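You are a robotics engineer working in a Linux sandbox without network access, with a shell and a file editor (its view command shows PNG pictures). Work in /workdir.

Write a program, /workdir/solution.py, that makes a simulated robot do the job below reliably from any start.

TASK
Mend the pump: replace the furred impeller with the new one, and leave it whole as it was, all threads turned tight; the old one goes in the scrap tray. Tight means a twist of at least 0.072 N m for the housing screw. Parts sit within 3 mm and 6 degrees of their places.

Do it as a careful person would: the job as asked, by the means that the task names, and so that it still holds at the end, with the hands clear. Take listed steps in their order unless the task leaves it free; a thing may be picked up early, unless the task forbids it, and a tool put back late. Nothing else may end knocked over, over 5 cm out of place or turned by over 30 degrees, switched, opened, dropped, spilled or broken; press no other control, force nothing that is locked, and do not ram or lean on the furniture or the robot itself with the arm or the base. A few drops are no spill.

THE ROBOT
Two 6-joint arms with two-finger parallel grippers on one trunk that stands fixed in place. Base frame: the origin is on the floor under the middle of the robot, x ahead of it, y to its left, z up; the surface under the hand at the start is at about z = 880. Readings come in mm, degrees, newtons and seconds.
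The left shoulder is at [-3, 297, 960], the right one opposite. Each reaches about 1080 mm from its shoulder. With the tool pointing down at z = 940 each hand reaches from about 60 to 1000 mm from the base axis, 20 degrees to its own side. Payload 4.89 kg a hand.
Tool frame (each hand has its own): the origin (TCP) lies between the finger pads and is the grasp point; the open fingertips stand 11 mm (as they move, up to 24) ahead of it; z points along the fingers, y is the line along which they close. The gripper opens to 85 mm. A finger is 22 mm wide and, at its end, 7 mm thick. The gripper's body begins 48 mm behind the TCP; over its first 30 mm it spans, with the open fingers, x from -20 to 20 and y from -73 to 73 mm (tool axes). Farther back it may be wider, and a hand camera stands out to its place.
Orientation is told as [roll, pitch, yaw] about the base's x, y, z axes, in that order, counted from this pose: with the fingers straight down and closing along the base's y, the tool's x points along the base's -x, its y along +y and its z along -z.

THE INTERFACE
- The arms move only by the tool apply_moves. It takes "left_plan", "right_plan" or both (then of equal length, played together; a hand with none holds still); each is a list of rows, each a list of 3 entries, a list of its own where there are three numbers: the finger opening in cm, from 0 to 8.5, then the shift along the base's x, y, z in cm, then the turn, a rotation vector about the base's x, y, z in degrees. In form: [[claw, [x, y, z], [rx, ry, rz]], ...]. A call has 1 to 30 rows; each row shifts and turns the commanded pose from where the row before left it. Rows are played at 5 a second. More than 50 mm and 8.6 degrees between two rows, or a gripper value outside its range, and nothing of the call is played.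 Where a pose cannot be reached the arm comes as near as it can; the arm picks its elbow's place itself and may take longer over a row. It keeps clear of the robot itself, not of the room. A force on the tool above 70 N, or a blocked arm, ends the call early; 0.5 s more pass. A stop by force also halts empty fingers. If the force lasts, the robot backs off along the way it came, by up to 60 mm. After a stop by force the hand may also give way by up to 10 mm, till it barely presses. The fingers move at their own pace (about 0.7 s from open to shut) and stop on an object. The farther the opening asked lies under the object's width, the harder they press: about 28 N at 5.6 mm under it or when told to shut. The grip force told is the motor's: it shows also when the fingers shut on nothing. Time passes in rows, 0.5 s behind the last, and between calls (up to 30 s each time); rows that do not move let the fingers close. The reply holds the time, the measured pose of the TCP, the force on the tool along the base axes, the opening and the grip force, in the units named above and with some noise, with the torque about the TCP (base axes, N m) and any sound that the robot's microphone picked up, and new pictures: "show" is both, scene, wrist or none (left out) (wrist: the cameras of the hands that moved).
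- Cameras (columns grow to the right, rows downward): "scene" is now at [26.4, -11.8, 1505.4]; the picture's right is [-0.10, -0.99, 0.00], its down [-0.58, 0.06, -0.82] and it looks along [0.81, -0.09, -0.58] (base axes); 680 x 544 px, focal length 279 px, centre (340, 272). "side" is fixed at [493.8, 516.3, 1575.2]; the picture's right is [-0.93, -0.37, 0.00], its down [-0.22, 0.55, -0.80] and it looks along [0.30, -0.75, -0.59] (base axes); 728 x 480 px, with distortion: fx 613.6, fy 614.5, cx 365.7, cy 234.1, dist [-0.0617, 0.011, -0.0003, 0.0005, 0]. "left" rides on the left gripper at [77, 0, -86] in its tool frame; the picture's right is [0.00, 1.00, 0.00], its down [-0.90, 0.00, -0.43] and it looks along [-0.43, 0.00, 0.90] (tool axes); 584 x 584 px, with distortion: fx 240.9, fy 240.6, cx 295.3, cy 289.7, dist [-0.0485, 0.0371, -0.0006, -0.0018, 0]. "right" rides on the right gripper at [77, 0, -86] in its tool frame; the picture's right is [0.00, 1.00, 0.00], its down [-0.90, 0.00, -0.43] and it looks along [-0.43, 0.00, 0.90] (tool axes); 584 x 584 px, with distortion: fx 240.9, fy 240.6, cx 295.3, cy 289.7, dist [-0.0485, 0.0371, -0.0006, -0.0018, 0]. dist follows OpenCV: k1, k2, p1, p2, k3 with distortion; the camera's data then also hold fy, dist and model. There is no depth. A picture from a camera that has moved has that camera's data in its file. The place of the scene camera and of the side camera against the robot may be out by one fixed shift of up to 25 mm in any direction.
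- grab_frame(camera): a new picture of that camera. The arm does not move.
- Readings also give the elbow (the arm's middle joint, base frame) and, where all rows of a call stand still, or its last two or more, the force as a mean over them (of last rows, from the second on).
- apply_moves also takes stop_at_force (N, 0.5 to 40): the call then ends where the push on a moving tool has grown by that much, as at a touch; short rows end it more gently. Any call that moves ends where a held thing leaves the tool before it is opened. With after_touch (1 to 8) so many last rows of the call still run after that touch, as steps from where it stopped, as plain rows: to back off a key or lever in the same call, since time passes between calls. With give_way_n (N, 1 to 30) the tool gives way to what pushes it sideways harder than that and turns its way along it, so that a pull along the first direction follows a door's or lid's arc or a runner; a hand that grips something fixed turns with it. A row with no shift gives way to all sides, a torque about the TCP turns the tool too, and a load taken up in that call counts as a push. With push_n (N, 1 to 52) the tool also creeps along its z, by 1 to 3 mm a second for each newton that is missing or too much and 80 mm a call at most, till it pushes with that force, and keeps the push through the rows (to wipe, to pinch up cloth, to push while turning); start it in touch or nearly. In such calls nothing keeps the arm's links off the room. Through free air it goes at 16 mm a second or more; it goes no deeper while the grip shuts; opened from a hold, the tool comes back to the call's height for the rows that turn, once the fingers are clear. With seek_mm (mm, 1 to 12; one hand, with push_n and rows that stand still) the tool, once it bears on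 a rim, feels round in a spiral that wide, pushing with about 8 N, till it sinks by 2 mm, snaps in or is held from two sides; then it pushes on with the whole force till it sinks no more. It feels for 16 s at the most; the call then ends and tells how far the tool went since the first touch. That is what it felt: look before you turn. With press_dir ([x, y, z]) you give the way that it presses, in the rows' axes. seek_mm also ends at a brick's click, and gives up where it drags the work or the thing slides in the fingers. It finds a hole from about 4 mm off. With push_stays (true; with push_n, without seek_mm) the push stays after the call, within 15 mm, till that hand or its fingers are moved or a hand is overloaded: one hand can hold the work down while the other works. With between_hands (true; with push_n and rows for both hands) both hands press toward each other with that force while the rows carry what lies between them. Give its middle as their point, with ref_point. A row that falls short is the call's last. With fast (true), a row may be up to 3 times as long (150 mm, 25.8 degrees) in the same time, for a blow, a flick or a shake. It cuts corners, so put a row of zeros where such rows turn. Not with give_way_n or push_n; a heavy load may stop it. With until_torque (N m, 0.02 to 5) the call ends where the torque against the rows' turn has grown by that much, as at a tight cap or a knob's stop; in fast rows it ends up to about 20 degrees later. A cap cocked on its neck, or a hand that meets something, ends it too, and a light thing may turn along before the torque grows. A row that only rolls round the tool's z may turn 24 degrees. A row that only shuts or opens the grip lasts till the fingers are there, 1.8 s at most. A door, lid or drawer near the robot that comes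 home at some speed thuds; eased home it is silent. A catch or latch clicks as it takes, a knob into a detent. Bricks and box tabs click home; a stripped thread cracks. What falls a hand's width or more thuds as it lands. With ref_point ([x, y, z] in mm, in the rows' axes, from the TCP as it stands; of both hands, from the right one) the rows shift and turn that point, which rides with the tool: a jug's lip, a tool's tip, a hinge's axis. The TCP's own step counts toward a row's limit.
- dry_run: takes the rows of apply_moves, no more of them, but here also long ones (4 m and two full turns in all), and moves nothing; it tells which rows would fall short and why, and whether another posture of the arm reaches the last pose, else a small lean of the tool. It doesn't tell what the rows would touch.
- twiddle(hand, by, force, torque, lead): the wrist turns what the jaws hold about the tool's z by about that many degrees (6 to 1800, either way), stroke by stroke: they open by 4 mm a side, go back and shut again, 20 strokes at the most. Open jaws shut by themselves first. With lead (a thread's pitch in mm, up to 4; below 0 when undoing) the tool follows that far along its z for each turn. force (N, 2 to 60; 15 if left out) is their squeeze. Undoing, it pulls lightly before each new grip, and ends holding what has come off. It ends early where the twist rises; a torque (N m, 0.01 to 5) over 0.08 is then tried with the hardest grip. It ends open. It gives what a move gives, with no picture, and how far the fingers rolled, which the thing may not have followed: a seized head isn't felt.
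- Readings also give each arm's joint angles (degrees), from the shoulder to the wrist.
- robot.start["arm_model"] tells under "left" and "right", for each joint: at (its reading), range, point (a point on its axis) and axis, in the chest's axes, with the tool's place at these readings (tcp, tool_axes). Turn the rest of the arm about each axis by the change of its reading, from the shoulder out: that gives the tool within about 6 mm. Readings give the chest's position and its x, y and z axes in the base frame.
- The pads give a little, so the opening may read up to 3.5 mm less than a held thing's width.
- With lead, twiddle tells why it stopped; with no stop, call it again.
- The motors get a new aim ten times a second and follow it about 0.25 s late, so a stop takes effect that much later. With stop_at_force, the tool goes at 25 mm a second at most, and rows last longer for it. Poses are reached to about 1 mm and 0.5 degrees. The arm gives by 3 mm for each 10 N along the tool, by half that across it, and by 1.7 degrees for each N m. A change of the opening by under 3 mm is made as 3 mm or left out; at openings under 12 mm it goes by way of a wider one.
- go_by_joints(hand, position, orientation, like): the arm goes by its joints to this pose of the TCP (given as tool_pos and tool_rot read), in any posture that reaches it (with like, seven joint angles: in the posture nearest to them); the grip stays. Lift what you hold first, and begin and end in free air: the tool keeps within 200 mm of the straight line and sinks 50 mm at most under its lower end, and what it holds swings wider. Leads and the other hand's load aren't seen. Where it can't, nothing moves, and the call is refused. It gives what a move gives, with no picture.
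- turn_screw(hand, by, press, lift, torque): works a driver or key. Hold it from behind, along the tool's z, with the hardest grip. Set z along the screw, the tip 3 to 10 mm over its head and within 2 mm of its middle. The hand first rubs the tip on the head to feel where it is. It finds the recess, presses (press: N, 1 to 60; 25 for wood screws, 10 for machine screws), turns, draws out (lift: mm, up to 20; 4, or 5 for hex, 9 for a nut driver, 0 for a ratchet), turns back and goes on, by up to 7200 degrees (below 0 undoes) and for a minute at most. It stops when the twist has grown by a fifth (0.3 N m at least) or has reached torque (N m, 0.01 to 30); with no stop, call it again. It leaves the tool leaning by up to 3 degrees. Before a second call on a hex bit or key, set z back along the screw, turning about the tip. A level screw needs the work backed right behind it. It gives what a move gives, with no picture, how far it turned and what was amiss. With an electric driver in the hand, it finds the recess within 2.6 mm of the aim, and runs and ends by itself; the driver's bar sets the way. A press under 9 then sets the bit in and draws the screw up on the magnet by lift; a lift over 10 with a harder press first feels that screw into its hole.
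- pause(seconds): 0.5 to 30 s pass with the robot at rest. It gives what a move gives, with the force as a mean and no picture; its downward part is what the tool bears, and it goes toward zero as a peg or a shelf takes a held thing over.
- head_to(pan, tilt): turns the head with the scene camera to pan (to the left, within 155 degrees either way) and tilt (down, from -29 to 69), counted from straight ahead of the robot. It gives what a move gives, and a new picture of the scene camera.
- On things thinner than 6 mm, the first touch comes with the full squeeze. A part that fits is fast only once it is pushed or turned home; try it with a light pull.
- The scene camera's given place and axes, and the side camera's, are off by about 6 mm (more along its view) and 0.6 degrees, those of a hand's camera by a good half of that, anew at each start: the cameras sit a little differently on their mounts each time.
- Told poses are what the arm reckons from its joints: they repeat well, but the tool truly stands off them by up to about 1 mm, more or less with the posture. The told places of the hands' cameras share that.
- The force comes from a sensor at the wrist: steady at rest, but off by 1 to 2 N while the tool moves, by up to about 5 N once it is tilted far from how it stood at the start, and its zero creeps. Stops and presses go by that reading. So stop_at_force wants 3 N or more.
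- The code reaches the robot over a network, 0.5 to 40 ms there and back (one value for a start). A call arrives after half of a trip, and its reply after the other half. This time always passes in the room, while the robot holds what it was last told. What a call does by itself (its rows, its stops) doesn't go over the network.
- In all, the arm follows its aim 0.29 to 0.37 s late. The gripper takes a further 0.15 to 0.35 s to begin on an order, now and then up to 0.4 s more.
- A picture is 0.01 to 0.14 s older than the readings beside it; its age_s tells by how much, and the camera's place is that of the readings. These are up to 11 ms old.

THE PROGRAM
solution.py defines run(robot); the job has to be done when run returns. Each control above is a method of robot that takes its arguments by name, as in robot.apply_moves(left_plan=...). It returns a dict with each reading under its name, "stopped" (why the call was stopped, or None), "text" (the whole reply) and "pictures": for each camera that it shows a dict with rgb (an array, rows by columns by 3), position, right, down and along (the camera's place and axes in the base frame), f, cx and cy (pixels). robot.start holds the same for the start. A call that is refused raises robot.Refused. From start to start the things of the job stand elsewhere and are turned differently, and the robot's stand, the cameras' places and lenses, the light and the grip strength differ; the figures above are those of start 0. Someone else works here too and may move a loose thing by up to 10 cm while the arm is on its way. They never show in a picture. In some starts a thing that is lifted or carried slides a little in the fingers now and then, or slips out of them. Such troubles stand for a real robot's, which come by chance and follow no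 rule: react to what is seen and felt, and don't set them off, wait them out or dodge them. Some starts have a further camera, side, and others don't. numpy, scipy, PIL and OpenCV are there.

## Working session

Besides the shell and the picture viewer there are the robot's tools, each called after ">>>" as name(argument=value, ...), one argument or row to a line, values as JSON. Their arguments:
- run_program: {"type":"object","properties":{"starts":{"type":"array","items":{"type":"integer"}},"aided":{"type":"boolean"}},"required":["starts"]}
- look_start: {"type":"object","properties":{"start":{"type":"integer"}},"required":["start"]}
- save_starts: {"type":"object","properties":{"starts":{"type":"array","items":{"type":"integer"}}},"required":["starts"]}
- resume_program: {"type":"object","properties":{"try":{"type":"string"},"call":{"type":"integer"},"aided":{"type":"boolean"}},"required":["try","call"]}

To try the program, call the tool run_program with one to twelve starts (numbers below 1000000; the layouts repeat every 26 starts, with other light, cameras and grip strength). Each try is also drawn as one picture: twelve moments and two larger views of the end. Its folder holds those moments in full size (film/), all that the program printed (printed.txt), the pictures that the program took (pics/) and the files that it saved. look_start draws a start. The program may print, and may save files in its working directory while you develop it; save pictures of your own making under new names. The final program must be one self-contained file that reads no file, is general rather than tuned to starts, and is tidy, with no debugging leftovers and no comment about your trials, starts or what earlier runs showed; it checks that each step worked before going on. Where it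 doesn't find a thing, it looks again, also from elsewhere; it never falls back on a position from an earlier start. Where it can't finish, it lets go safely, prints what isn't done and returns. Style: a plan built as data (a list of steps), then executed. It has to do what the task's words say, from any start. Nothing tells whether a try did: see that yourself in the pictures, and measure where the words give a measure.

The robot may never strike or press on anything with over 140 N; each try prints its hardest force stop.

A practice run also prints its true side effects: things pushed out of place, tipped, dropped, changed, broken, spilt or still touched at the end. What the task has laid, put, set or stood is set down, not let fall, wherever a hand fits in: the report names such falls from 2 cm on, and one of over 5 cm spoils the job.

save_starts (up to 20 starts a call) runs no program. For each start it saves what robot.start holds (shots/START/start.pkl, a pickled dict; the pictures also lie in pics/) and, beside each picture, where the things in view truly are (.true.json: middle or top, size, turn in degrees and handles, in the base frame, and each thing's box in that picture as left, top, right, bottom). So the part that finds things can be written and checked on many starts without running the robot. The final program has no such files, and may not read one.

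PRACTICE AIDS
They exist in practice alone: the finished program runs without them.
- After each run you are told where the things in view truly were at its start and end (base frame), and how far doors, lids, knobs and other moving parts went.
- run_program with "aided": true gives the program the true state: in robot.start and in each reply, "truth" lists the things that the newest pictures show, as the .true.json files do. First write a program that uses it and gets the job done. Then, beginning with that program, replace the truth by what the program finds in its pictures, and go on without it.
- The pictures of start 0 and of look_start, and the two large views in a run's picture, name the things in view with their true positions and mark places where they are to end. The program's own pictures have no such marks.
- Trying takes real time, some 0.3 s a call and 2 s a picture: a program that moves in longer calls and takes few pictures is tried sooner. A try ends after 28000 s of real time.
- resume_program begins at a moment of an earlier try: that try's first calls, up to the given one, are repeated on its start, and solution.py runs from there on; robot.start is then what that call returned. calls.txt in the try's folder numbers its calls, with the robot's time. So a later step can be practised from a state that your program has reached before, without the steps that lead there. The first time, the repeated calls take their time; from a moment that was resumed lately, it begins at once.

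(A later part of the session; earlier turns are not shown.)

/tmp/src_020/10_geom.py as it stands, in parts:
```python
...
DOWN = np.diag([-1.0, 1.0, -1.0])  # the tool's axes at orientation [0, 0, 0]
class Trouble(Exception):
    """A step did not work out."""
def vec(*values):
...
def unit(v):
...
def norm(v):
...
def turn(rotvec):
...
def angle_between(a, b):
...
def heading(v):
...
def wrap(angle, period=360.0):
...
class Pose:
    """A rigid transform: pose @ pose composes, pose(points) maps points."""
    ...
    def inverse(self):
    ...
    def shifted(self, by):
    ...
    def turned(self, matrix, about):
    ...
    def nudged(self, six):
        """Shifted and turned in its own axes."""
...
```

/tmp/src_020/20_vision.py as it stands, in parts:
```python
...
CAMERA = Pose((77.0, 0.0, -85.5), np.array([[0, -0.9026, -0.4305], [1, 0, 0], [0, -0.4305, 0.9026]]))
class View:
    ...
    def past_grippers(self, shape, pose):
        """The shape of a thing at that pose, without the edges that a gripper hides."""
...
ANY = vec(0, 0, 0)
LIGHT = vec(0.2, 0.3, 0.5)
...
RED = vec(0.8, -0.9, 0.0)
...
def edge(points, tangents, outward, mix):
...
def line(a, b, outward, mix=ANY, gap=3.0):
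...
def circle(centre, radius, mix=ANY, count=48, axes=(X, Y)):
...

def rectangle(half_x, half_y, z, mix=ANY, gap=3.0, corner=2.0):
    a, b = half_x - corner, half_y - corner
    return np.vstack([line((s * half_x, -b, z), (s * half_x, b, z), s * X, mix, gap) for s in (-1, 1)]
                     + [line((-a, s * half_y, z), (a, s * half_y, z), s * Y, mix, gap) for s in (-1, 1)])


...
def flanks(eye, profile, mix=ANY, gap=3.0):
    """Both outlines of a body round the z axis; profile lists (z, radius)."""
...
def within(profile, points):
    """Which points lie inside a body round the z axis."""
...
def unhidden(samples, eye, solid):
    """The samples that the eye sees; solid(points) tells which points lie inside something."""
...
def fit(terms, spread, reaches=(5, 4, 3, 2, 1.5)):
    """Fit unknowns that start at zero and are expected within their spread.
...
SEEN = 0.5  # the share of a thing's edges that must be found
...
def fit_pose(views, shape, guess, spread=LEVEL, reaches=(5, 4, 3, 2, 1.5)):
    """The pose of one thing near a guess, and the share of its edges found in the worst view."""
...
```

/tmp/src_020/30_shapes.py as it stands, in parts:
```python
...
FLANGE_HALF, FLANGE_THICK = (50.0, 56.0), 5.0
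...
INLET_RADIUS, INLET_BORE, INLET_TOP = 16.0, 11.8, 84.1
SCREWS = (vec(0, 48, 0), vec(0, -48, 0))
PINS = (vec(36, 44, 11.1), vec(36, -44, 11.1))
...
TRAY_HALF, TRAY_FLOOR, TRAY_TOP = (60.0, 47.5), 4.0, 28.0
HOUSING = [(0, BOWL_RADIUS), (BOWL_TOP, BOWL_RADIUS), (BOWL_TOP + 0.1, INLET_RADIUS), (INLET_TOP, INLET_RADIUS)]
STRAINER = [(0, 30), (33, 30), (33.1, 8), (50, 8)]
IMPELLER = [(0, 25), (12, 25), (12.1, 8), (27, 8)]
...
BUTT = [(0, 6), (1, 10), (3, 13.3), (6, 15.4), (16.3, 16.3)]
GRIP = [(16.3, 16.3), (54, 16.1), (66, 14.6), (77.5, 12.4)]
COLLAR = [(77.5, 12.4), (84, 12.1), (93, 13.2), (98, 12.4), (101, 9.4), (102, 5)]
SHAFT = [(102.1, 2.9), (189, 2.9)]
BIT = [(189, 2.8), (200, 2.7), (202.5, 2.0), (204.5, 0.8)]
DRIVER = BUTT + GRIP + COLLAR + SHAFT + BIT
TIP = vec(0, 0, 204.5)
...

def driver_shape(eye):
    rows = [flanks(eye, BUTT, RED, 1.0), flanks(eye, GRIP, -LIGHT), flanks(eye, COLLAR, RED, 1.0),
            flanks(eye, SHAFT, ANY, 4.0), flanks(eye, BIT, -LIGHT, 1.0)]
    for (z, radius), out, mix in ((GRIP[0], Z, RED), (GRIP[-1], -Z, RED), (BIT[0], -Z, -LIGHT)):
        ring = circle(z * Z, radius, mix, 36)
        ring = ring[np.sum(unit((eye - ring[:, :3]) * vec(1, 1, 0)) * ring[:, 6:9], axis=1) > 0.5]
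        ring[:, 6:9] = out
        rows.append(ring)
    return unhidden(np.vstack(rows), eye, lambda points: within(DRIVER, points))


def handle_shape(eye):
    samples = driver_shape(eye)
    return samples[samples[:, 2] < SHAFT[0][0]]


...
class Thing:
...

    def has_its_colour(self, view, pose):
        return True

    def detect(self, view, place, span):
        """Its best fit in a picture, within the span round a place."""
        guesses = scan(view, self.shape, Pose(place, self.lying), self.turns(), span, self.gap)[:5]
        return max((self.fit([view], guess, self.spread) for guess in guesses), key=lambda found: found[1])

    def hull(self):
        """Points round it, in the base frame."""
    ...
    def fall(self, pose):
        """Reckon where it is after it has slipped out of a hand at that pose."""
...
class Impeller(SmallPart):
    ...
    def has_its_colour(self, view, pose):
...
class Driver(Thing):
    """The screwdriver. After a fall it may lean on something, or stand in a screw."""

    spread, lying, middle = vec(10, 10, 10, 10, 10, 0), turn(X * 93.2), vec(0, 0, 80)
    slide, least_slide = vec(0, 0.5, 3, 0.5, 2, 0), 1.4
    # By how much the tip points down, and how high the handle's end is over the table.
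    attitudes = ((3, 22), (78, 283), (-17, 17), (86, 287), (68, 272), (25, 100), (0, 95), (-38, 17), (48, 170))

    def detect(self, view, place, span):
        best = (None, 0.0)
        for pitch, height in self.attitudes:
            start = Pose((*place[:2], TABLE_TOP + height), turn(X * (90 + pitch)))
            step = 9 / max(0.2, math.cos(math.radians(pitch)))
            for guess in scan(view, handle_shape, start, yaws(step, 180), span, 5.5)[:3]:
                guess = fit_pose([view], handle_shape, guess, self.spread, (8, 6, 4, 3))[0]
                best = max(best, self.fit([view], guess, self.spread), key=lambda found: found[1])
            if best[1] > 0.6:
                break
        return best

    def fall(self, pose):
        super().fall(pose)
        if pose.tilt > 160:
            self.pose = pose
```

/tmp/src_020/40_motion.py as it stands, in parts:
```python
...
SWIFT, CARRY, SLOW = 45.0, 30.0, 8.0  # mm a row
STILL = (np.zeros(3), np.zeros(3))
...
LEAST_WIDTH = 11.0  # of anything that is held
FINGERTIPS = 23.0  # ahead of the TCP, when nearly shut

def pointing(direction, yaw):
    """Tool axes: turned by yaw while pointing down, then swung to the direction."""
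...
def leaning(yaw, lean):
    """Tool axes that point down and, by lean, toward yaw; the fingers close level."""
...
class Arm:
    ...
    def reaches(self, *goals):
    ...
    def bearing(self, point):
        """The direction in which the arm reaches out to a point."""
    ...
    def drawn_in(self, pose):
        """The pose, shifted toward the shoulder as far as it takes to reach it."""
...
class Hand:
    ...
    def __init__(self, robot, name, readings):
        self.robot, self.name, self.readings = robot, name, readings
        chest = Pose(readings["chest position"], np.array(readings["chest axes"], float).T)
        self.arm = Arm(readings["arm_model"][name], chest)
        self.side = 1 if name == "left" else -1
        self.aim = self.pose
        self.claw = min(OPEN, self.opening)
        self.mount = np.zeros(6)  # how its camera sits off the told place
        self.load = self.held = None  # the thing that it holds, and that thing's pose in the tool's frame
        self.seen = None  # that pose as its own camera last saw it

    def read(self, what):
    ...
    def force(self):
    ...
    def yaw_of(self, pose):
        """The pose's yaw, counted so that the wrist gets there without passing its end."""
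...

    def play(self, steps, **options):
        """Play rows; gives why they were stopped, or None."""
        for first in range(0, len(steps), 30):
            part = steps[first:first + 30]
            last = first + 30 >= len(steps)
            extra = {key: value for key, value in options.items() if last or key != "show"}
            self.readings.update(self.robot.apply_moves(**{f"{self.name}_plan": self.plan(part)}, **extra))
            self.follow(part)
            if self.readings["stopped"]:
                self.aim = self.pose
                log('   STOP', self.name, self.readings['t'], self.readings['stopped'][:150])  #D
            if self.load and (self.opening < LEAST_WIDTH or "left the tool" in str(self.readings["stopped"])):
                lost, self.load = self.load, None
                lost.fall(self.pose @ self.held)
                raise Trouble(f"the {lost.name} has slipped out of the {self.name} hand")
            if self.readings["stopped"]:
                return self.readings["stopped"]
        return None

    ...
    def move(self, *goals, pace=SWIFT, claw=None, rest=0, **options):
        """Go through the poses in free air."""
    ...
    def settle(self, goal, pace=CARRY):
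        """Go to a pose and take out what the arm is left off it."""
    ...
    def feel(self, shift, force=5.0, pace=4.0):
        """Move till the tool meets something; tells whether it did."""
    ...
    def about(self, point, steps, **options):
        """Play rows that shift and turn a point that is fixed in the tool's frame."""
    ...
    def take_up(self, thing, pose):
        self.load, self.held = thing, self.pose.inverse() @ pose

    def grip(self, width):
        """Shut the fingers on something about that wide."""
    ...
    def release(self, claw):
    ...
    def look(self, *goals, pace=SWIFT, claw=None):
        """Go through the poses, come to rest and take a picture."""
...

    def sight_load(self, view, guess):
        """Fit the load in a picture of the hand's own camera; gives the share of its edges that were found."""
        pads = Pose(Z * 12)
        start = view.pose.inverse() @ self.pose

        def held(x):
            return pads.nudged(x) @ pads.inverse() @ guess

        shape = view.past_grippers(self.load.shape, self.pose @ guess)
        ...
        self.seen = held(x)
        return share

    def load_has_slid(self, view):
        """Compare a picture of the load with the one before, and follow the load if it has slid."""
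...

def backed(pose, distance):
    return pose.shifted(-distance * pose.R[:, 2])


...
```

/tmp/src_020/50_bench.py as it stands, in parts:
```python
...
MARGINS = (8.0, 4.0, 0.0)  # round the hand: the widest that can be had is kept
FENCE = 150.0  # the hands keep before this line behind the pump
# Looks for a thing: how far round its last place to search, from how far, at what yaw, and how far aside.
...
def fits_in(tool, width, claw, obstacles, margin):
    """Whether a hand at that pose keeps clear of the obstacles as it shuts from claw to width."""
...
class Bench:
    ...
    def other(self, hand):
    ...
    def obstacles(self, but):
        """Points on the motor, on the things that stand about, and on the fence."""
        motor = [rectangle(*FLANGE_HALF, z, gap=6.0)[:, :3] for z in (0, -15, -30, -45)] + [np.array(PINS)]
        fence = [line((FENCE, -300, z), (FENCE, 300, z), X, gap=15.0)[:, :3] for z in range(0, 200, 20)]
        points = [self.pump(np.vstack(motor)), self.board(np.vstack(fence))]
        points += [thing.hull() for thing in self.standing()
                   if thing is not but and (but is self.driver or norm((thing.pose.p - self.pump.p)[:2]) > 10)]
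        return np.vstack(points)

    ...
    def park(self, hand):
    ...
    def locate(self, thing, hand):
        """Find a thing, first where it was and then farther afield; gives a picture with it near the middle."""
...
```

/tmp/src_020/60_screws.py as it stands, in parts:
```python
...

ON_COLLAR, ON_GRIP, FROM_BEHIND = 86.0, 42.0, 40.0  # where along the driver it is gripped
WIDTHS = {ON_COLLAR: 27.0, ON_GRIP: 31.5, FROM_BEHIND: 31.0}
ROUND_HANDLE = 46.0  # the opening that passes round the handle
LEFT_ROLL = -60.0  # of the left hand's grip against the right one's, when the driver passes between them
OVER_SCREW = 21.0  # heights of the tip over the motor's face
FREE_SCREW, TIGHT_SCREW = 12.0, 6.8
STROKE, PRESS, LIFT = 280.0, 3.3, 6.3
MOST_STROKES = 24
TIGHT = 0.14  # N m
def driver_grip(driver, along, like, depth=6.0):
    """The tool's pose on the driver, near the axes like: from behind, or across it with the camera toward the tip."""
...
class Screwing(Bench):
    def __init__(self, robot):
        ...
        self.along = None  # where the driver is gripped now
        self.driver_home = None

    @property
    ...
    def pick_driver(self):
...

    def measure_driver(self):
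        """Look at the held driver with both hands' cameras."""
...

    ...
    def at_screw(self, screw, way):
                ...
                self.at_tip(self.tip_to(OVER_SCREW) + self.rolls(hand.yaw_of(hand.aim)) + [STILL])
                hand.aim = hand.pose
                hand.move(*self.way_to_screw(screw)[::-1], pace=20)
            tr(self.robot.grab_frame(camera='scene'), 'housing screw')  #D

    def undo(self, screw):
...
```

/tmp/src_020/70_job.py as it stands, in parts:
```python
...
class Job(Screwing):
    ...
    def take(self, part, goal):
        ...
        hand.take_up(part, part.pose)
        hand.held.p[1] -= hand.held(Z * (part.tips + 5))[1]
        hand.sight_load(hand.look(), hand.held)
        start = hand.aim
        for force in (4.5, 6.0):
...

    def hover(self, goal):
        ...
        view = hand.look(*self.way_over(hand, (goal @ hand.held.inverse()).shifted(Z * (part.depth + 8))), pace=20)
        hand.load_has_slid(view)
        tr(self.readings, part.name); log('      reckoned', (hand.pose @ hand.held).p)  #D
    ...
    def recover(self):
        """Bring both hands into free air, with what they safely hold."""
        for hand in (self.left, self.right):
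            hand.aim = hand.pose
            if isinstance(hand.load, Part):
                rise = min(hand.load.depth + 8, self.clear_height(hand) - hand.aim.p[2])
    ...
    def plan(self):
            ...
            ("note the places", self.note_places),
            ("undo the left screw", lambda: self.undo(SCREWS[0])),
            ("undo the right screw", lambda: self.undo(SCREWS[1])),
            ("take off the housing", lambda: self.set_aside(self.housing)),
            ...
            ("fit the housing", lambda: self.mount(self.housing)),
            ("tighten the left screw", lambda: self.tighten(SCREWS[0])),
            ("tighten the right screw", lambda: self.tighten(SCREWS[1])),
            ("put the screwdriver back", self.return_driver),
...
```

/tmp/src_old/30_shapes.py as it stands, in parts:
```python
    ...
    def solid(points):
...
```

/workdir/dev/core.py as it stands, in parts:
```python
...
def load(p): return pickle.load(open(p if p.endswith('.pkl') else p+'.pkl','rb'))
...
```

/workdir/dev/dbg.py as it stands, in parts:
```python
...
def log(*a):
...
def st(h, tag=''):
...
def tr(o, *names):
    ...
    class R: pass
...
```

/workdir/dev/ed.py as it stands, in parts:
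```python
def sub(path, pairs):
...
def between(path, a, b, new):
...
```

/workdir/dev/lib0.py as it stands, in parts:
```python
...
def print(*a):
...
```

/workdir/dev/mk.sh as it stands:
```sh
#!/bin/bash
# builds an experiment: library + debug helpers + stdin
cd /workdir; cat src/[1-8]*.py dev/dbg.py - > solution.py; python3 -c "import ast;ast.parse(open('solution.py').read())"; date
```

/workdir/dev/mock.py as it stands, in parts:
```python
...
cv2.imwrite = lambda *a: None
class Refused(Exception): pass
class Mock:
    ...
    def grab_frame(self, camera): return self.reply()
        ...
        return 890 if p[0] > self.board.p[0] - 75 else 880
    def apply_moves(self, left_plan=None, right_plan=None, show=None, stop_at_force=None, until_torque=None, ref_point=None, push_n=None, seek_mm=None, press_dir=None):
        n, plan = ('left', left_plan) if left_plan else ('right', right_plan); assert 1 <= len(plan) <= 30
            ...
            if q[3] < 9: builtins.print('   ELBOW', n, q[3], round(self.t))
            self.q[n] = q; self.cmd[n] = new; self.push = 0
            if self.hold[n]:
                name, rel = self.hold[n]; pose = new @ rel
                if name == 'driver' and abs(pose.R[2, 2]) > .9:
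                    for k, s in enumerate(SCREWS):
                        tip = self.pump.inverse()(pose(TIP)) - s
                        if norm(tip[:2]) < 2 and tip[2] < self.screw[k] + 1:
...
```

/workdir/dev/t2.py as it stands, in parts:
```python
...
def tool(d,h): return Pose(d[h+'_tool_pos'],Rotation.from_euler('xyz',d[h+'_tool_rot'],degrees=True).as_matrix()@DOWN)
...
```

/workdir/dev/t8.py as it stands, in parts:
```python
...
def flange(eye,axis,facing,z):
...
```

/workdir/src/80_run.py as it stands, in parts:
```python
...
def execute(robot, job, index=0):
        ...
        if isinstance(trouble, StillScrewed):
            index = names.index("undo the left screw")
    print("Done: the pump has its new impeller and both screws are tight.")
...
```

View /tmp/a.png

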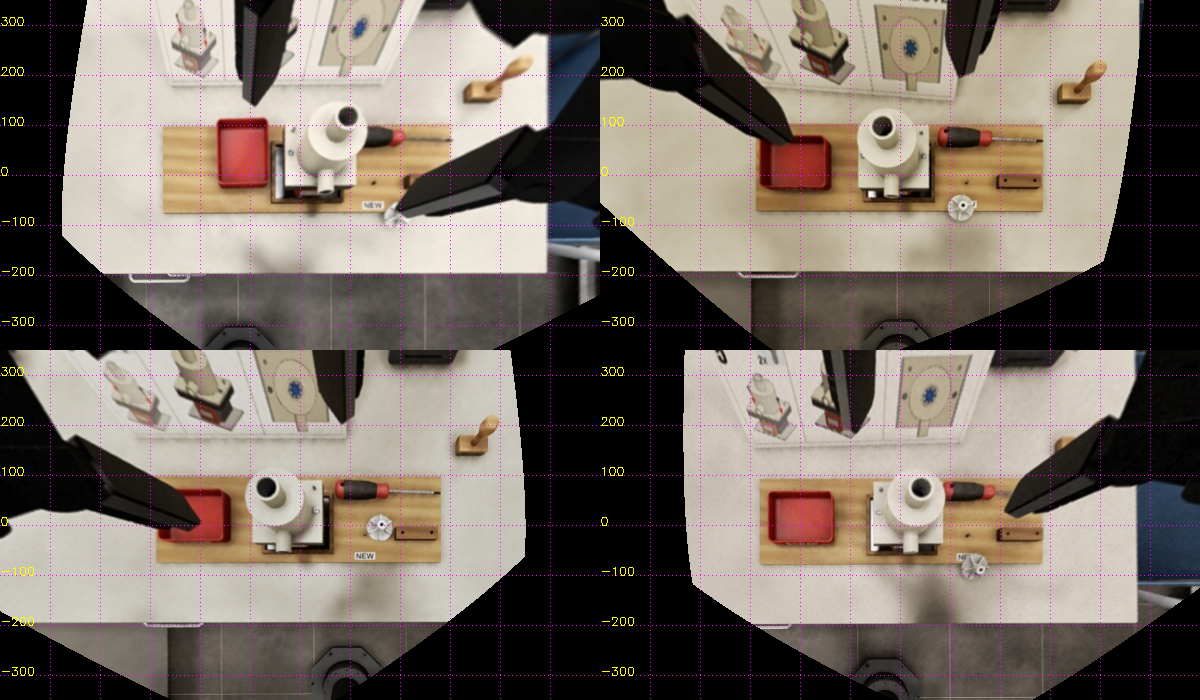

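```bash
cd /workdir && python3 - <<'E'
import sys; sys.path.insert(0,'dev')
from ed import *
sub('20_vision.py',[('''def rectangle(half_x''','''def arc(eye, z, radius, outward, mix):
    """The part of a ring round the z axis that faces the eye."""
    ring = circle(z * Z, radius, mix, 54)
    ring = ring[np.sum(unit((eye - ring[:, :3]) * vec(1, 1, 0)) * ring[:, 6:9], axis=1) > 0.55]
    ring[:, 6:9] = outward
    return ring


def rectangle(half_x''')])
between('30_shapes.py','def driver_shape','def handle_shape','''def driver_shape(eye):
    samples = np.vstack([flanks(eye, BUTT, RED, 1.0), flanks(eye, GRIP, -LIGHT), flanks(eye, COLLAR, RED, 1.0),
                         flanks(eye, SHAFT, ANY, 4.0), flanks(eye, BIT, -LIGHT, 1.0),
                         arc(eye, *GRIP[0], Z, RED), arc(eye, *GRIP[-1], -Z, RED), arc(eye, *BIT[0], -Z, -LIGHT)])
    return unhidden(samples, eye, lambda points: within(DRIVER, points))


def bands_shape(eye):
    """The red edges of the handle, which show against any background."""
    return np.vstack([arc(eye, *GRIP[0], Z, RED), arc(eye, *GRIP[-1], -Z, RED), arc(eye, 97.5, 12.5, Z, RED),
                      flanks(eye, COLLAR[1:3], RED, 1.0)])


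''')
sub('30_shapes.py',[
('''    def has_its_colour(self, view, pose):
        return True
''','''    def has_its_colour(self, view, pose):
        return True

    def shape_in_hand(self, view, pose):
        return view.past_grippers(self.shape, pose)
'''),
('''    spread, lying, middle = vec(10, 10, 10, 10, 10, 0), turn(X * 93.2), vec(0, 0, 80)
    slide, least_slide = vec(0, 0.5, 3, 0.5, 2, 0), 1.4
''','''    spread, lying, middle = vec(10, 5, 10, 0.3, 10, 0), turn(X * 93.2), vec(0, 0, 80)
    slide, least_slide = vec(2, 1, 0, 0.5, 2, 0), 0.8
'''),
('''    def detect(self, view, place, span):
        best = (None, 0.0)
        for pitch, height in self.attitudes:
''','''    def shape_in_hand(self, view, pose):
        return bands_shape

    def detect(self, view, place, span):
        best, spread = (None, 0.0), self.spread
        for pitch, height in self.attitudes:
'''),
('''                guess = fit_pose([view], handle_shape, guess, self.spread, (8, 6, 4, 3))[0]
                best = max(best, self.fit([view], guess, self.spread), key=lambda found: found[1])
            if best[1] > 0.6:
                break
''','''                guess = fit_pose([view], handle_shape, guess, spread, (8, 6, 4, 3))[0]
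                best = max(best, self.fit([view], guess, spread), key=lambda found: found[1])
            if best[1] > 0.58:
                break
            spread = vec(10, 10, 10, 10, 10, 0)
'''),
])
sub('40_motion.py',[
('''        self.seen = None  # that pose as its own camera last saw it
''','''        self.seen = None  # that pose as its own camera sees it
'''),
('''        for first in range(0, len(steps), 30):
            part''','''        self.check_load()
        for first in range(0, len(steps), 30):
            part'''),
('''            if self.load and (self.opening < LEAST_WIDTH or "left the tool" in str(self.readings["stopped"])):
                lost, self.load = self.load, None
                lost.fall(self.pose @ self.held)
                raise Trouble(f"the {lost.name} has slipped out of the {self.name} hand")
''','''            self.check_load("left the tool" in str(self.readings["stopped"]))
'''),
('''    def play(self, steps, **options):''','''    def check_load(self, gone=False):
        if self.load and (gone or self.opening < LEAST_WIDTH):
            lost, self.load = self.load, None
            lost.fall(self.pose @ self.held)
            raise Trouble(f"the {lost.name} has slipped out of the {self.name} hand")

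    def play(self, steps, **options):'''),
('''        self.load, self.held = thing, self.pose.inverse() @ pose
''','''        self.load = thing
        self.held = self.seen = self.pose.inverse() @ pose
'''),
])
between('40_motion.py','    def sight_load','def backed','''    def sight_load(self, view):
        """The load's pose in the tool's frame as the hand's own camera shows it, and the share of its edges found."""
        pads = Pose(Z * PADS)
        start = view.pose.inverse() @ self.pose

        def held(x):
            return pads.nudged(x) @ pads.inverse() @ self.seen

        shape = self.load.shape_in_hand(view, self.pose @ self.seen)
        x, (share,) = fit([(view, shape, lambda x: start @ held(x))], self.load.slide, (8, 6, 4, 3, 2, 1.5))
        return held(x), share

    def follow_load(self, view):
        """Take note if a picture shows that the load has slid in the fingers."""
        seen, share = self.sight_load(view)
        ends = np.array([(0, 0, 0), (0, 0, self.load.height)])
        jump = max(map(norm, seen(ends) - self.seen(ends)))
        log('      in hand', self.load.name, 'jump', jump, seen(ends)[1] - self.seen(ends)[1], 'pad', seen(Z * 61)[0], share)  #D
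        if share < 0.4 * SEEN:
            raise Trouble(f"the {self.load.name} has moved in the fingers")
        if jump > self.load.least_slide:
            self.held, self.seen = seen @ self.seen.inverse() @ self.held, seen


''')
sub('40_motion.py',[('''FINGERTIPS = 23.0  # ahead of the TCP, when nearly shut''','''PADS, FINGERTIPS = 12.0, 23.0  # ahead of the TCP, when nearly shut''')])
sub('50_bench.py',[
('''        """Points on the motor, on the things that stand about, and on the fence."""
        motor = [rectangle(*FLANGE_HALF, z, gap=6.0)[:, :3] for z in (0, -15, -30, -45)] + [np.array(PINS)]
        fence = [line((FENCE, -300, z), (FENCE, 300, z), X, gap=15.0)[:, :3] for z in range(0, 200, 20)]
''','''        """Points on the motor, on the things that stand about, and on the fence."""
        motor = [rectangle(*FLANGE_HALF, z, gap=6.0)[:, :3] for z in (0, -15, -30, -45)] + [np.array(PINS)]
        behind = max(FENCE, self.board.inverse()(but.hull())[:, 0].max() + 40)
        fence = [line((behind + z / 4, -300, z), (behind + z / 4, 300, z), X, gap=15.0)[:, :3] for z in range(0, 200, 20)]
'''),
('''FENCE = 150.0  # the hands keep before this line behind the pump''','''FENCE = 150.0  # the hands keep before this line behind the pump, unless a thing has fallen there'''),
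])
sub('70_job.py',[
('''        hand.held.p[1] -= hand.held(Z * (part.tips + 5))[1]
        hand.sight_load(hand.look(), hand.held)
''','''        hand.held.p[1] -= hand.held(Z * (part.tips + 5))[1]
        hand.seen, _ = hand.sight_load(hand.look())
'''),
('hand.load_has_slid(view)','hand.follow_load(view)'),
('''                hand.aim = hand.pose
                st(hand, 'seek')''','''                hand.aim = hand.pose
                if part is not self.housing:
                    hand.move(Pose((hand.pose @ hand.held).p, goal.R) @ hand.held.inverse(), pace=SLOW)
                st(hand, 'seek')'''),
('''        for hand in (self.left, self.right):
            hand.aim = hand.pose
            if isinstance''','''        self.grip_in_doubt = True
        for hand in (self.left, self.right):
            hand.aim = hand.pose
            if isinstance'''),
])
sub('80_run.py',[('names.index("undo the left screw")','names.index("undo the first screw")')]) if 'undo the left screw' in open('src/80_run.py').read() else None
sub('70_job.py',[
('("undo the left screw", lambda: self.undo(SCREWS[0]))','("undo the first screw", lambda: self.undo(self.helper.side))'),
('("undo the right screw", lambda: self.undo(SCREWS[1]))','("undo the second screw", lambda: self.undo(self.main.side))'),
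('("tighten the left screw", lambda: self.tighten(SCREWS[0]))','("tighten the first screw", lambda: self.tighten(self.helper.side))'),
('("tighten the right screw", lambda: self.tighten(SCREWS[1]))','("tighten the second screw", lambda: self.tighten(self.main.side))'),
])
sub('60_screws.py',[
('''ON_COLLAR, ON_GRIP, FROM_BEHIND = 86.0, 42.0, 40.0  # where along the driver it is gripped
''','''# Where along the driver it is gripped. From behind, the handle's end rests on the gripper's palm.
ON_COLLAR, ON_GRIP, FROM_BEHIND = 86.0, 42.0, 49.3
'''),
('''OVER_SCREW = 21.0  # heights of the tip over the motor's face
FREE_SCREW, TIGHT_SCREW = 12.0, 6.8
''','''OVER_SCREW, FREE_SCREW, TIGHT_SCREW = 21.0, 12.0, 6.8  # heights of the tip over the motor's face
ROUND_BOWL = ((0, 72, 0), (50, 62, 8), (74, 20, 12))  # the tip's way from one side to the back: x, y, lean
'''),
('''        self.driver_home = None
''','''        self.grip_in_doubt = False
        self.driver_home = None
        self.screw = self.recess = None  # the screw in work, and the height of the recess in its head
'''),
])
between('60_screws.py','    def measure_driver',None,'''    def carry_driver(self, goal):
        """Take the held driver to a pose of the hand, over the pump if that is in the way."""
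        hand = self.holder
        poses, over = (hand.aim, goal), []
        sides = [(pose.p - self.pump.p)[1] for pose in poses]
        if max(sides) > -55 and min(sides) < 55:
            for pose in poses:
                rise = self.pump.p[2] + INLET_TOP + 40 - min(pose(hand.held(end))[2] for end in (0 * TIP, TIP))
                over += [hand.arm.drawn_in(pose.shifted(Z * rise))] if rise > 2 else []
        hand.move(*over, goal, pace=CARRY)

    def measure_driver(self):
        """See how the driver sits in the hand: held across, with both hands' cameras."""
        hand = self.holder
        if self.along == FROM_BEHIND:
            return hand.follow_load(hand.look())
        views = [hand.look(), self.other(hand).look()]
        best, most = None, 0.6 * SEEN
        for change in sorted(product(range(-16, 17, 8), range(-25, 26, 5)), key=norm):
            pads = Pose(Z * PADS).nudged(np.r_[change[0] * X, change[1] * Y]) @ Pose(-Z * PADS)
            pose, share = fit_pose(views, driver_shape, hand.pose @ pads @ hand.held, vec(4, 4, 4, 3, 3, 0),
                                   (8, 6, 4, 3, 2, 1.5))
            if share > most + 0.05:
                best, most = pose, share
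            if most > SEEN - norm(change) / 150:
                break
        if not best:
            raise Trouble("the screwdriver is not to be made out in the hand")
        before = hand.held  #D
        hand.take_up(self.driver, best)
        log('held', hand.name, hand.held.p, hand.held(TIP), 'moved', hand.held(TIP) - before(TIP), most)  #D

    def show_driver(self, along):
        """Hold the driver out to the other hand, low over the board; gives that hand's pose to grip it there."""
        giver, taker, side = self.holder, self.other(self.holder), self.helper.side
        if FROM_BEHIND in (along, self.along):
            axes = {self.helper: pointing(unit(vec(0, -side, -1)), -90 * side),
                    self.main: pointing(unit(vec(0, side, -1)), 0)}
            place = self.pump.p + vec(-20, 135 * side, 78)
        else:
            axes = {hand: turn(X * -60 * hand.side) @ DOWN for hand in (giver, taker)}
            place = self.pump.p + vec(-20, 135 * side, 130)
        if self.along == FROM_BEHIND:
            self.round_bowl(side)
        giving = Pose(place - axes[giver] @ giver.held(Z * ON_COLLAR), axes[giver])
        if angle_between(giver.aim.R[:, 2], giving.R[:, 2]) > 10 or norm(giver.aim.p - giving.p) > 30:
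            self.park(taker)
        self.carry_driver(giving)
        waiting = backed(driver_grip(giving @ giver.held, along, axes[taker]), 105 if along == FROM_BEHIND else 75)
        if along == FROM_BEHIND:
            waiting = waiting.turned(turn(waiting.R[:, 1] * -30), place)
        taker.move(backed(waiting, 75), waiting, claw=54, rest=1)
        self.measure_driver()
        return driver_grip(giver.pose @ giver.held, along, axes[taker])

    def hand_over(self, along, roll=0.0):
        """The other hand takes the driver. A hand behind it rolls, so that it grips the handle's two flats
        and so that the driver comes back to the board the same way up."""
        giver, taker = self.holder, self.other(self.holder)
        goal = self.show_driver(along)
        driver = giver.pose @ giver.held
        closing = heading(driver.R.T @ goal.R[:, 1])
        if along == FROM_BEHIND:
            goal = backed(goal.turned(turn(driver.R[:, 2] * wrap(90 - closing, 180)), driver.p), 5)
        elif self.along == FROM_BEHIND:
            giver.move(giver.aim.turned(turn(driver.R[:, 2] * wrap(closing - roll, 180)), driver.p), rest=1)
        log('closing', closing)  #D
        taker.settle(backed(goal, 60))
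        if taker.feel(goal.p - taker.aim.p, 8, SLOW):
            raise Trouble("the hand met something on its way to the screwdriver")
        if along == FROM_BEHIND and not taker.feel(goal.R[:, 2] * 11, 3.5, 2.0):
            raise Trouble("the palm has not met the screwdriver")
        taker.grip(WIDTHS[along])
        driver, retreat = giver.pose @ giver.held, 105 if self.along == FROM_BEHIND else 75
        giver.release(54)
        taker.take_up(self.driver, driver)
        log('taken', taker.held.p, taker.held(TIP))  #D
        if along == FROM_BEHIND:
            taker.held.p[2] = -FROM_BEHIND
        self.along, self.grip_in_doubt = along, False
        giver.move(backed(giver.aim, retreat), pace=15)
        giver.move(backed(giver.aim, 70))

    def ready_driver(self):
        """Get the driver into the main hand, from behind."""
        if not self.holder:
            self.pick_driver()
        if self.holder is self.main and (self.along != FROM_BEHIND or self.grip_in_doubt):
            self.hand_over(ON_COLLAR)
        if self.holder is self.helper:
            self.hand_over(FROM_BEHIND)
        self.park(self.helper)

    def driver_is_home(self):
        return not self.holder and all(norm((self.driver.pose(end) - self.driver_home(end))[:2]) < 25
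                                       for end in (0 * TIP, TIP))

    def stow_driver(self):
        """Free the main hand: the driver waits in the left hand, low over the table, or goes back to its place."""
        if self.holder and self.along == FROM_BEHIND:
            self.hand_over(ON_COLLAR)
        if self.holder is self.helper is self.left:
            self.carry_driver(Pose(self.board(vec(-10, 500, 90)), pointing(-Z, -90)))
        else:
            self.return_driver()
            self.park(self.helper)

    def return_driver(self):
        if self.driver_is_home():
            return
        if not self.holder:
            self.pick_driver()
        if self.along == FROM_BEHIND:
            self.hand_over(ON_COLLAR, LEFT_ROLL if self.helper is self.left else 0.0)
        if self.holder is self.left:
            self.hand_over(ON_GRIP if self.along == ON_COLLAR else ON_COLLAR)
        hand, home = self.right, self.driver_home
        self.park(self.left)
        roll = heading(home.R.T @ -Z) - heading(hand.held.R[2])
        down = home.nudged(vec(0, 0, 0, 0, 0, roll)) @ hand.held.inverse()
        log('roll', roll)  #D
        self.carry_driver(hand.arm.drawn_in(down.shifted(vec(0, -20, 90))))
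        hand.move(down.shifted(Z * 20), pace=15)
        if not hand.feel(-Z * 32, 4, 2.5):
            raise Trouble("the screwdriver has not met the board")
        self.driver.pose = home
        hand.release(ROUND_HANDLE)
        hand.move(backed(hand.aim, 45), pace=SLOW)
        self.locate(self.driver, hand)
        if not self.driver_is_home():
            raise Trouble("the screwdriver has not stayed in its place")

    def driver_at(self, point, least_lean=0.0):
        """The main hand's pose that has the tip at a point of the pump's frame, as upright as the arm reaches."""
        hand, tip = self.main, self.pump(point)
        for lean in np.arange(least_lean, least_lean + 14, 0.25):
            axes = pointing(leaning(hand.arm.bearing(tip), lean)[:, 2], 0)
            pose = Pose(tip - axes @ hand.held(TIP), axes)
            if hand.arm.reaches(pose):
                return pose
        raise Trouble("the screw is out of reach")

    def round_bowl(self, side):
        """Bring the driver to that side of the pump, going round the back, away from the table's edge."""
        if self.tip()[1] * side < 0:
            way = [(x, -y * side, lean) for x, y, lean in ROUND_BOWL]
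            way += [(x, y * side, lean) for x, y, lean in ROUND_BOWL[::-1]]
            self.main.move(*(self.driver_at(vec(x, y, OVER_SCREW + 10), lean) for x, y, lean in way), pace=20)

    def tip(self):
        """The driver's tip in the pump's frame."""
        return self.pump.inverse()(self.main.pose(self.main.held(TIP)))

    def at_tip(self, steps, **options):
        return self.main.about(self.main.held(TIP), steps, **options)

    def tip_to(self, height):
        """Rows that take the aim for the tip to that height."""
        rise = self.pump.p[2] + height - self.main.aim(self.main.held(TIP))[2]
        return [(Z * rise / 2, np.zeros(3))] * 2 + [STILL]

    def rolls(self, angle, most=23.5):
        """Rows that roll the driver. Round a tip that is off the tool's axis they must be shorter."""
        most = min(most, math.degrees(1.8 / max(1.0, norm(self.main.held(TIP)[:2]))))
        count = math.ceil(abs(angle) / max(most, 8.0))
        return [(np.zeros(3), self.main.aim.R[:, 2] * angle / max(1, count))] * count

    def centre_tip(self, rows):
        """Play the rows, see how the driver sits and where the pump has shifted, and centre the tip over the screw."""
        hand = self.main
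        self.at_tip(rows + [STILL] * 2, show="wrist")
        view = hand.view()
        hand.follow_load(view)
        pump, share = fit_pose([view], housing_shape, self.pump, vec(1, 1, 0, 0, 0, 0.5))
        log('      pump', pump.p - self.pump.p, pump.yaw, share, 'tip', self.main.held(TIP))  #D
        if share > SEEN:
            self.housing.pose = self.pump = pump
        if abs(hand.held(Z * (FROM_BEHIND + PADS))[0]) > 6.5:
            raise Trouble("the screwdriver has slid too far in the grip")
        for _ in range(3):
            miss = self.pump.R @ (self.screw - self.tip()) * vec(1, 1, 0)
            if norm(miss) < 0.6:
                break
            self.at_tip([(miss, np.zeros(3))] + [STILL] * 2)

    def press_tip(self):
        """Press the tip into the screw, feeling for it first if its height is not known."""
        if not self.recess:
            if not self.main.feel(-Z * (self.tip()[2] - 2), 3.5, pace=2.0):
                raise Trouble("the screwdriver's tip has not met the screw")
            log('contact', self.tip())  #D
            self.recess = self.tip()[2] - 1.2
        self.at_tip(self.tip_to(self.recess - PRESS))

    def straighten(self):
        """Turn a driver that has slid askew back between the pads, by moving the hand while the screw holds the tip."""
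        hand = self.main
        self.press_tip()
        off = hand.held(TIP)[0]
        slack = hand.aim.R[:, 0] * math.copysign(2.0, off)
        hand.play([((hand.aim.R[:, 0] * off + slack) / 3, np.zeros(3))] * 3 + [STILL, (-slack, np.zeros(3))])
        st(hand, 'straightened')  #D
        pivot = turn(Y * -math.degrees(off / (hand.held(TIP)[2] - PADS)))
        hand.held = hand.seen = hand.held.turned(pivot, Z * PADS)

    def wind_back(self, way):
        """Lift the tip, roll back to where a stroke begins, and stand the driver straight over the screw."""
        hand = self.main
        lift = self.tip_to(self.recess + LIFT) if self.recess else self.tip_to(OVER_SCREW)
        self.centre_tip(lift + self.rolls(hand.side * hand.wrist - way * STROKE / 2))
        for _ in range(3):
            if abs(hand.held(TIP)[0]) < 3.5:
                return
            self.straighten()
            self.centre_tip(self.tip_to(self.recess + LIFT))
        raise Trouble("the screwdriver does not sit straight in the hand")

    def stroke(self, rows, **options):
        """Press the tip into the screw and roll; tells whether a torque has ended the stroke.
        The recess's height is forgotten if the tip is not in it."""
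        hand = self.main
        zero = hand.force[2]
        self.press_tip()
        stopped = self.at_tip(rows, **options)
        log('  stroke', self.readings['t'], self.tip() - self.screw, hand.force, hand.twist, hand.opening)  #D
        seated = norm((self.tip() - self.screw)[:2]) < 3 and (stopped or hand.force[2] - zero > 2.5)
        self.recess = self.tip()[2] if seated else None
        return bool(stopped)

    @contextmanager
    def at_screw(self, side):
        """Bring the driver over the screw on that side, and lift it off afterwards."""
        hand = self.main
        self.ready_driver()
        self.screw, self.recess = SCREWS[0] * side, None
        self.round_bowl(side)
        beside = vec(0, ROUND_BOWL[0][1] * side, OVER_SCREW + 10)
        try:
            hand.move(self.driver_at(beside), self.driver_at(self.screw + Z * OVER_SCREW), pace=20)
            self.centre_tip([])
            yield
        finally:
            if hand.load:
                self.at_tip(self.tip_to(OVER_SCREW) + self.rolls(hand.yaw_of(hand.aim)) + [STILL])
                hand.aim = hand.pose
                hand.move(self.driver_at(beside), pace=20)
            tr(self.robot.grab_frame(camera='scene'), 'housing screw')  #D

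    def undo(self, side):
        """Turn a screw out till it rises no more; it stays standing in the housing's flange."""
        heights = []
        with self.at_screw(side):
            for _ in range(MOST_STROKES):
                self.wind_back(-1)
                self.stroke(self.rolls(-STROKE))
                heights += [self.recess] if self.recess else []
                idle = sum(height > heights[-1] - 0.45 for height in heights[:-1])
                if idle >= 2 and heights[-1] > FREE_SCREW - 1.5:
                    log('heights', np.array(heights))  #D
                    return
                if idle >= 5:
                    break
            log('heights', np.array(heights))  #D
            raise Trouble("the screw does not come up")

    def is_tight(self, zero):
        """Turn on in small steps and feel whether the screw resists enough."""
        self.press_tip()
        for _ in range(10):
            self.at_tip(self.rolls(4) + [STILL] * 3)
            log('   twist', self.main.twist - zero, self.tip(), self.main.force, self.main.opening)  #D
            if self.main.twist - zero > TIGHT:
                return True
        return False

    def tighten(self, side):
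        with self.at_screw(side):
            for _ in range(MOST_STROKES):
                self.wind_back(1)
                zero = self.main.twist
                far = self.recess and self.recess > TIGHT_SCREW + 1.5
                stopped = self.stroke(self.rolls(STROKE, 23.5 if far else 10), until_torque=0.07)
                if stopped and self.recess and self.is_tight(zero):
                    if self.tip()[2] > TIGHT_SCREW + 2:
                        raise Trouble("the screw jams before it is home")
                    return
            raise Trouble("the screw does not come tight")
''')
E
tail -5 src/60_screws.py; cat dev/mockall.sh; grep -n "undo the" src/*.py
```

```text
                if stopped and self.recess and self.is_tight(zero):
                    if self.tip()[2] > TIGHT_SCREW + 2:
                        raise Trouble("the screw jams before it is home")
                    return
            raise Trouble("the screw does not come tight")
#!/bin/bash
cd /workdir; (python3 dev/mock.py "range(0,13)" "${1:-()}" > /tmp/m1.txt 2>&1 & python3 dev/mock.py "range(13,26)" "${1:-()}" > /tmp/m2.txt 2>&1; wait); cat /tmp/m1.txt /tmp/m2.txt | awk '{k=$1; if(k==p && (k=="ELBOW"||k=="WRIST")) c++; else {if(c) print "      (+"c")"; c=0; print}; p=k}' | grep -v ^Done | cut -c1-${2:-100}
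src/70_job.py:198:            ("undo the first screw", lambda: self.undo(self.helper.side)),
src/70_job.py:199:            ("undo the second screw", lambda: self.undo(self.main.side)),
src/80_run.py:34:            index = names.index("undo the first screw")
```

```bash
cd /workdir && python3 - <<'E'
s=open('dev/mock.py').read()
s=s.replace('''            self.q[n] = q; self.cmd[n] = new; self.push = 0
''','''            self.q[n] = q; self.cmd[n] = new; self.push = 0
            if not self.hold[n] and stop_at_force:
                b = new.inverse()(self.th['driver'].p)
                if norm(b[:2]) < 5 and b[2] < -49.3: self.cmd[n] = new = backed(new, -49.3 - b[2]); stopped = 'palm'
            for t in (0.5, 1.0): self.clearance(n, Pose(c.p + t * (new.p - c.p), turn(np.array(by) * t) @ c.R))
''')
s=s.replace('''    def apply_moves(''','''    def clearance(self, n, tool):
        held = [h[0] for h in self.hold.values() if h]
        def warn(what):
            if (what, n) != self.last or self.t > self.last_t + 3: builtins.print('   CLOSE', n, what, round(self.t), np.round(tool.p - self.pump.p))
            self.last, self.last_t = (what, n), self.t
        pts = {k: self.th[k](HULL[k]) for k in self.th if k not in held}
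        pts['motor'] = self.pump(HULL['motor']); pts['card'] = self.board(HULL['card'])
        for k, p in pts.items():
            local = tool.inverse()(p); local = local[(np.abs(local[:, :2]).max(axis=1) > 20) | (local[:, 2] < -30)] if k != 'motor' else local
            if k in ('old', 'strainer', 'new') and norm(self.th[k].p - self.th['housing'].p) < 20: continue
            if k == 'driver' and abs(tool.inverse()(self.th[k](Z * 60))[1]) < 4: continue
            if not fits_in(Pose(), self.op[n], self.op[n], local, 2.0): warn(k)
        if self.hold[n] and self.hold[n][0] == 'driver':
            d = tool @ self.hold[n][1]
            for k, p in pts.items():
                q = d.inverse()(p); r = np.interp(q[:, 2], *np.array(DRIVER).T, -99, -99)
                if (np.hypot(q[:, 0], q[:, 1]) < r + 4.5).any() and not (k in ('housing', 'motor') and min(norm((self.pump.inverse()(d(TIP)) - s)[:2]) for s in SCREWS) < 4): warn('driver-' + k)
        o = 'left' if n == 'right' else 'right'
        mine = tool(np.vstack([rectangle(37, 57, z, gap=12)[:, :3] for z in range(-50, -250, -20)] + [CAMERA.p + 26 * v for v in np.vstack([np.eye(3), -np.eye(3)])]))
        if not fits_in(self.cmd[o], self.op[o], self.op[o], mine, 3.0): warn('other hand')
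    last, last_t = None, 0
    def apply_moves(''')
s=s.replace("class Refused(Exception)","""def solid(profile): return np.vstack([circle(z * Z, np.interp(z, *np.array(profile).T), count=36)[:, :3] for z in np.r_[np.arange(0, profile[-1][0], 5), np.array(profile)[:, 0]]])
HULL = dict(housing=np.vstack([solid(HOUSING), rectangle(50, 56, 5)[:, :3]] + [circle((x, 0, 35), 14, axes=(Y, Z), count=16)[:, :3] for x in (-68, -55, -42)]), strainer=solid(STRAINER), old=solid(IMPELLER), new=solid(IMPELLER),
            tray=rectangle(*TRAY_HALF, TRAY_TOP)[:, :3], driver=solid(DRIVER), motor=np.vstack([rectangle(50, 56, z)[:, :3] for z in (0, -15, -30)]),
            card=np.vstack([line((158 + z * .35, -140, z), (158 + z * .35, 300, z), X, gap=15)[:, :3] for z in range(0, 260, 15)]))
class Refused(Exception)""")
open('dev/mock.py','w').write(s)
E
time python3 dev/mock.py "[0,1,4,7,9]" 2>&1 | cut -c1-200
```

```text
start 0
Done: the pump has its new impeller and both screws are tight.
   t 736 calls 349 pics 101 [6.8, 6.8] {'housing': [795.0, -120.0, 956.0], 'strainer': [795.0, -120.0, 956.0], 'old': [825.0, 3.0, 894.0], 'new': [795.0, -120.0, 956.0], 'tray': [825.0, 3.0, 890.0], '
start 1
Done: the pump has its new impeller and both screws are tight.
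   t 710 calls 333 pics 99 [6.8, 6.8] {'housing': [795.0, 30.0, 956.0], 'strainer': [795.0, 30.0, 956.0], 'old': [805.0, 220.0, 894.0], 'new': [795.0, 30.0, 956.0], 'tray': [805.0, 220.0, 890.0], 'dri
start 4
Done: the pump has its new impeller and both screws are tight.
   t 726 calls 346 pics 100 [6.8, 6.8] {'housing': [845.0, -120.0, 956.0], 'strainer': [845.0, -120.0, 956.0], 'old': [855.0, 70.0, 894.0], 'new': [845.0, -120.0, 956.0], 'tray': [855.0, 70.0, 890.0],
start 7
Done: the pump has its new impeller and both screws are tight.
   t 714 calls 336 pics 100 [6.8, 6.8] {'housing': [745.0, 80.0, 956.0], 'strainer': [745.0, 80.0, 956.0], 'old': [755.0, 270.0, 894.0], 'new': [745.0, 80.0, 956.0], 'tray': [755.0, 270.0, 890.0], 'dr
start 9
Done: the pump has its new impeller and both screws are tight.
   t 735 calls 349 pics 101 [6.8, 6.8] {'housing': [795.0, -20.0, 956.0], 'strainer': [795.0, -20.0, 956.0], 'old': [841.0, 103.0, 894.0], 'new': [795.0, -20.0, 956.0], 'tray': [841.0, 103.0, 890.0], 
real	1m53.115s
user	1m53.043s
sys	0m0.135s
```

```bash
cd /workdir && dev/mk.sh < /dev/null; (nohup dev/mockall.sh "()" 60 > /tmp/mockall.txt 2>&1 &)
```

```text
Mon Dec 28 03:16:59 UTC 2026
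```

>>> run_program(
  starts=[16,4],
  aided=true,
)

```text
start 16: the program ran to its end; ended at 1464 s after 835 calls; force stops 0; side effects: none; picture: runs/021_start16/film.png
truly, at the start (base frame, mm): new impeller middle [712.0, -97.0, 901.0], turned 9.0 degrees; pump housing middle [786.0, 30.0, 998.0], turned -90.0 degrees; housing screw middle [795.0, -18.0, 957.0], turned -90.0 degrees; drainpump scrap top [793.0, 168.0, 894.0], turned -96.0 degrees; cross screwdriver middle [855.0, -145.0, 905.0], turned -90.0 degrees; pump motor middle [795.0, 30.0, 934.0], turned -90.0 degrees
truly, at the end (base frame, mm): new impeller middle [796.0, 29.0, 969.0], turned 29.0 degrees; pump housing middle [788.0, 29.0, 998.0], turned -90.0 degrees; housing screw middle [805.0, -21.0, 964.0], turned 141.0 degrees; furred impeller middle [793.0, 167.0, 907.0], turned -67.0 degrees; drainpump scrap top [793.0, 168.0, 894.0], turned -96.0 degrees; scrap tray middle [793.0, 168.0, 904.0], turned -96.0 degrees; cross screwdriver middle [849.0, -147.0, 905.0], turned -90.0 degrees; washed stamp middle [950.0, -310.0, 915.0], turned -90.0 degrees
truly, parts that move: ticket printer power switch turns from 0 (shut) to 24 (open) degrees: -0 at the start, -0 to -0 on the way, -0 at the end; ticket printer print key slides from 0 (shut) to 3 (open) mm: -0 at the start, -0 to -0 on the way, -0 at the end; ticket printer lid turns from 0 (shut) to 95 (open) degrees: -0 at the start, -0 to -0 on the way, -0 at the end; tickets drawer slides from 0 (shut) to 390 (open) mm: 0 at the start, 0 to 0 on the way, 0 at the end
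[ WARN:0@520.758] global loadsave.cpp:1063 imwrite_ Unsupported depth image for selected encoder is fallbacked to CV_8U.
Trying to tighten the first screw: the screw does not come tight.
Trying to tighten the first screw: the screwdriver's tip has not met the screw.
Trying to tighten the first screw: the screwdriver's tip has not met the screw.
Trying to tighten the first screw: the screwdriver's tip has not met the screw.
Trying to tighten the first screw: the screwdriver's tip has not met the screw.
Not done: tighten the first screw; tighten the second screw; put the screwdriver back; clear the hands.

start 4: the program ran to its end; ended at 1037 s after 448 calls; force stops 0; side effects: none; picture: runs/021_start4/film.png
truly, at the start (base frame, mm): new impeller middle [776.0, -239.0, 903.0], turned 108.0 degrees; pump housing middle [836.0, -120.0, 998.0], turned -90.0 degrees; housing screw middle [845.0, -72.0, 957.0], turned -90.0 degrees; housing screw middle [845.0, -168.0, 957.0], turned -90.0 degrees; drainpump scrap top [855.0, 70.0, 894.0], turned -90.0 degrees
truly, at the end (base frame, mm): new impeller middle [846.0, -121.0, 969.0], turned 90.0 degrees; pump housing middle [837.0, -121.0, 998.0], turned -90.0 degrees; housing screw middle [846.0, -73.0, 957.0], turned 78.0 degrees; furred impeller middle [857.0, 69.0, 907.0], turned -60.0 degrees; drainpump scrap top [855.0, 70.0, 894.0], turned -90.0 degrees; cross screwdriver middle [906.0, -296.0, 905.0], turned -90.0 degrees; pump motor middle [846.0, -121.0, 934.0], turned -90.0 degrees; drain pump job board middle [855.0, -121.0, 893.0], turned -90.0 degrees
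truly, parts that move: ticket printer power switch turns from 0 (shut) to 24 (open) degrees: -0 at the start, -0 to -0 on the way, -0 at the end; ticket printer print key slides from 0 (shut) to 3 (open) mm: -0 at the start, -0 to -0 on the way, -0 at the end; ticket printer lid turns from 0 (shut) to 95 (open) degrees: -0 at the start, -0 to -0 on the way, -0 at the end; tickets drawer slides from 0 (shut) to 390 (open) mm: 0 at the start, 0 to 0 on the way, 0 at the end; bag sealer timer dial turns from -80 (shut) to 80 (open) degrees: -80 at the start, -80 to -80 on the way, -80 at the end; bag sealer arm turns from 0 (shut) to 18 (open) degrees: -0 at the start, -0 to -0 on the way, -0 at the end
[ WARN:0@556.643] global loadsave.cpp:1063 imwrite_ Unsupported depth image for selected encoder is fallbacked to CV_8U.
Trying to fit the strainer: the strainer does not go down to its place.
Done: the pump has its new impeller and both screws are tight.
```

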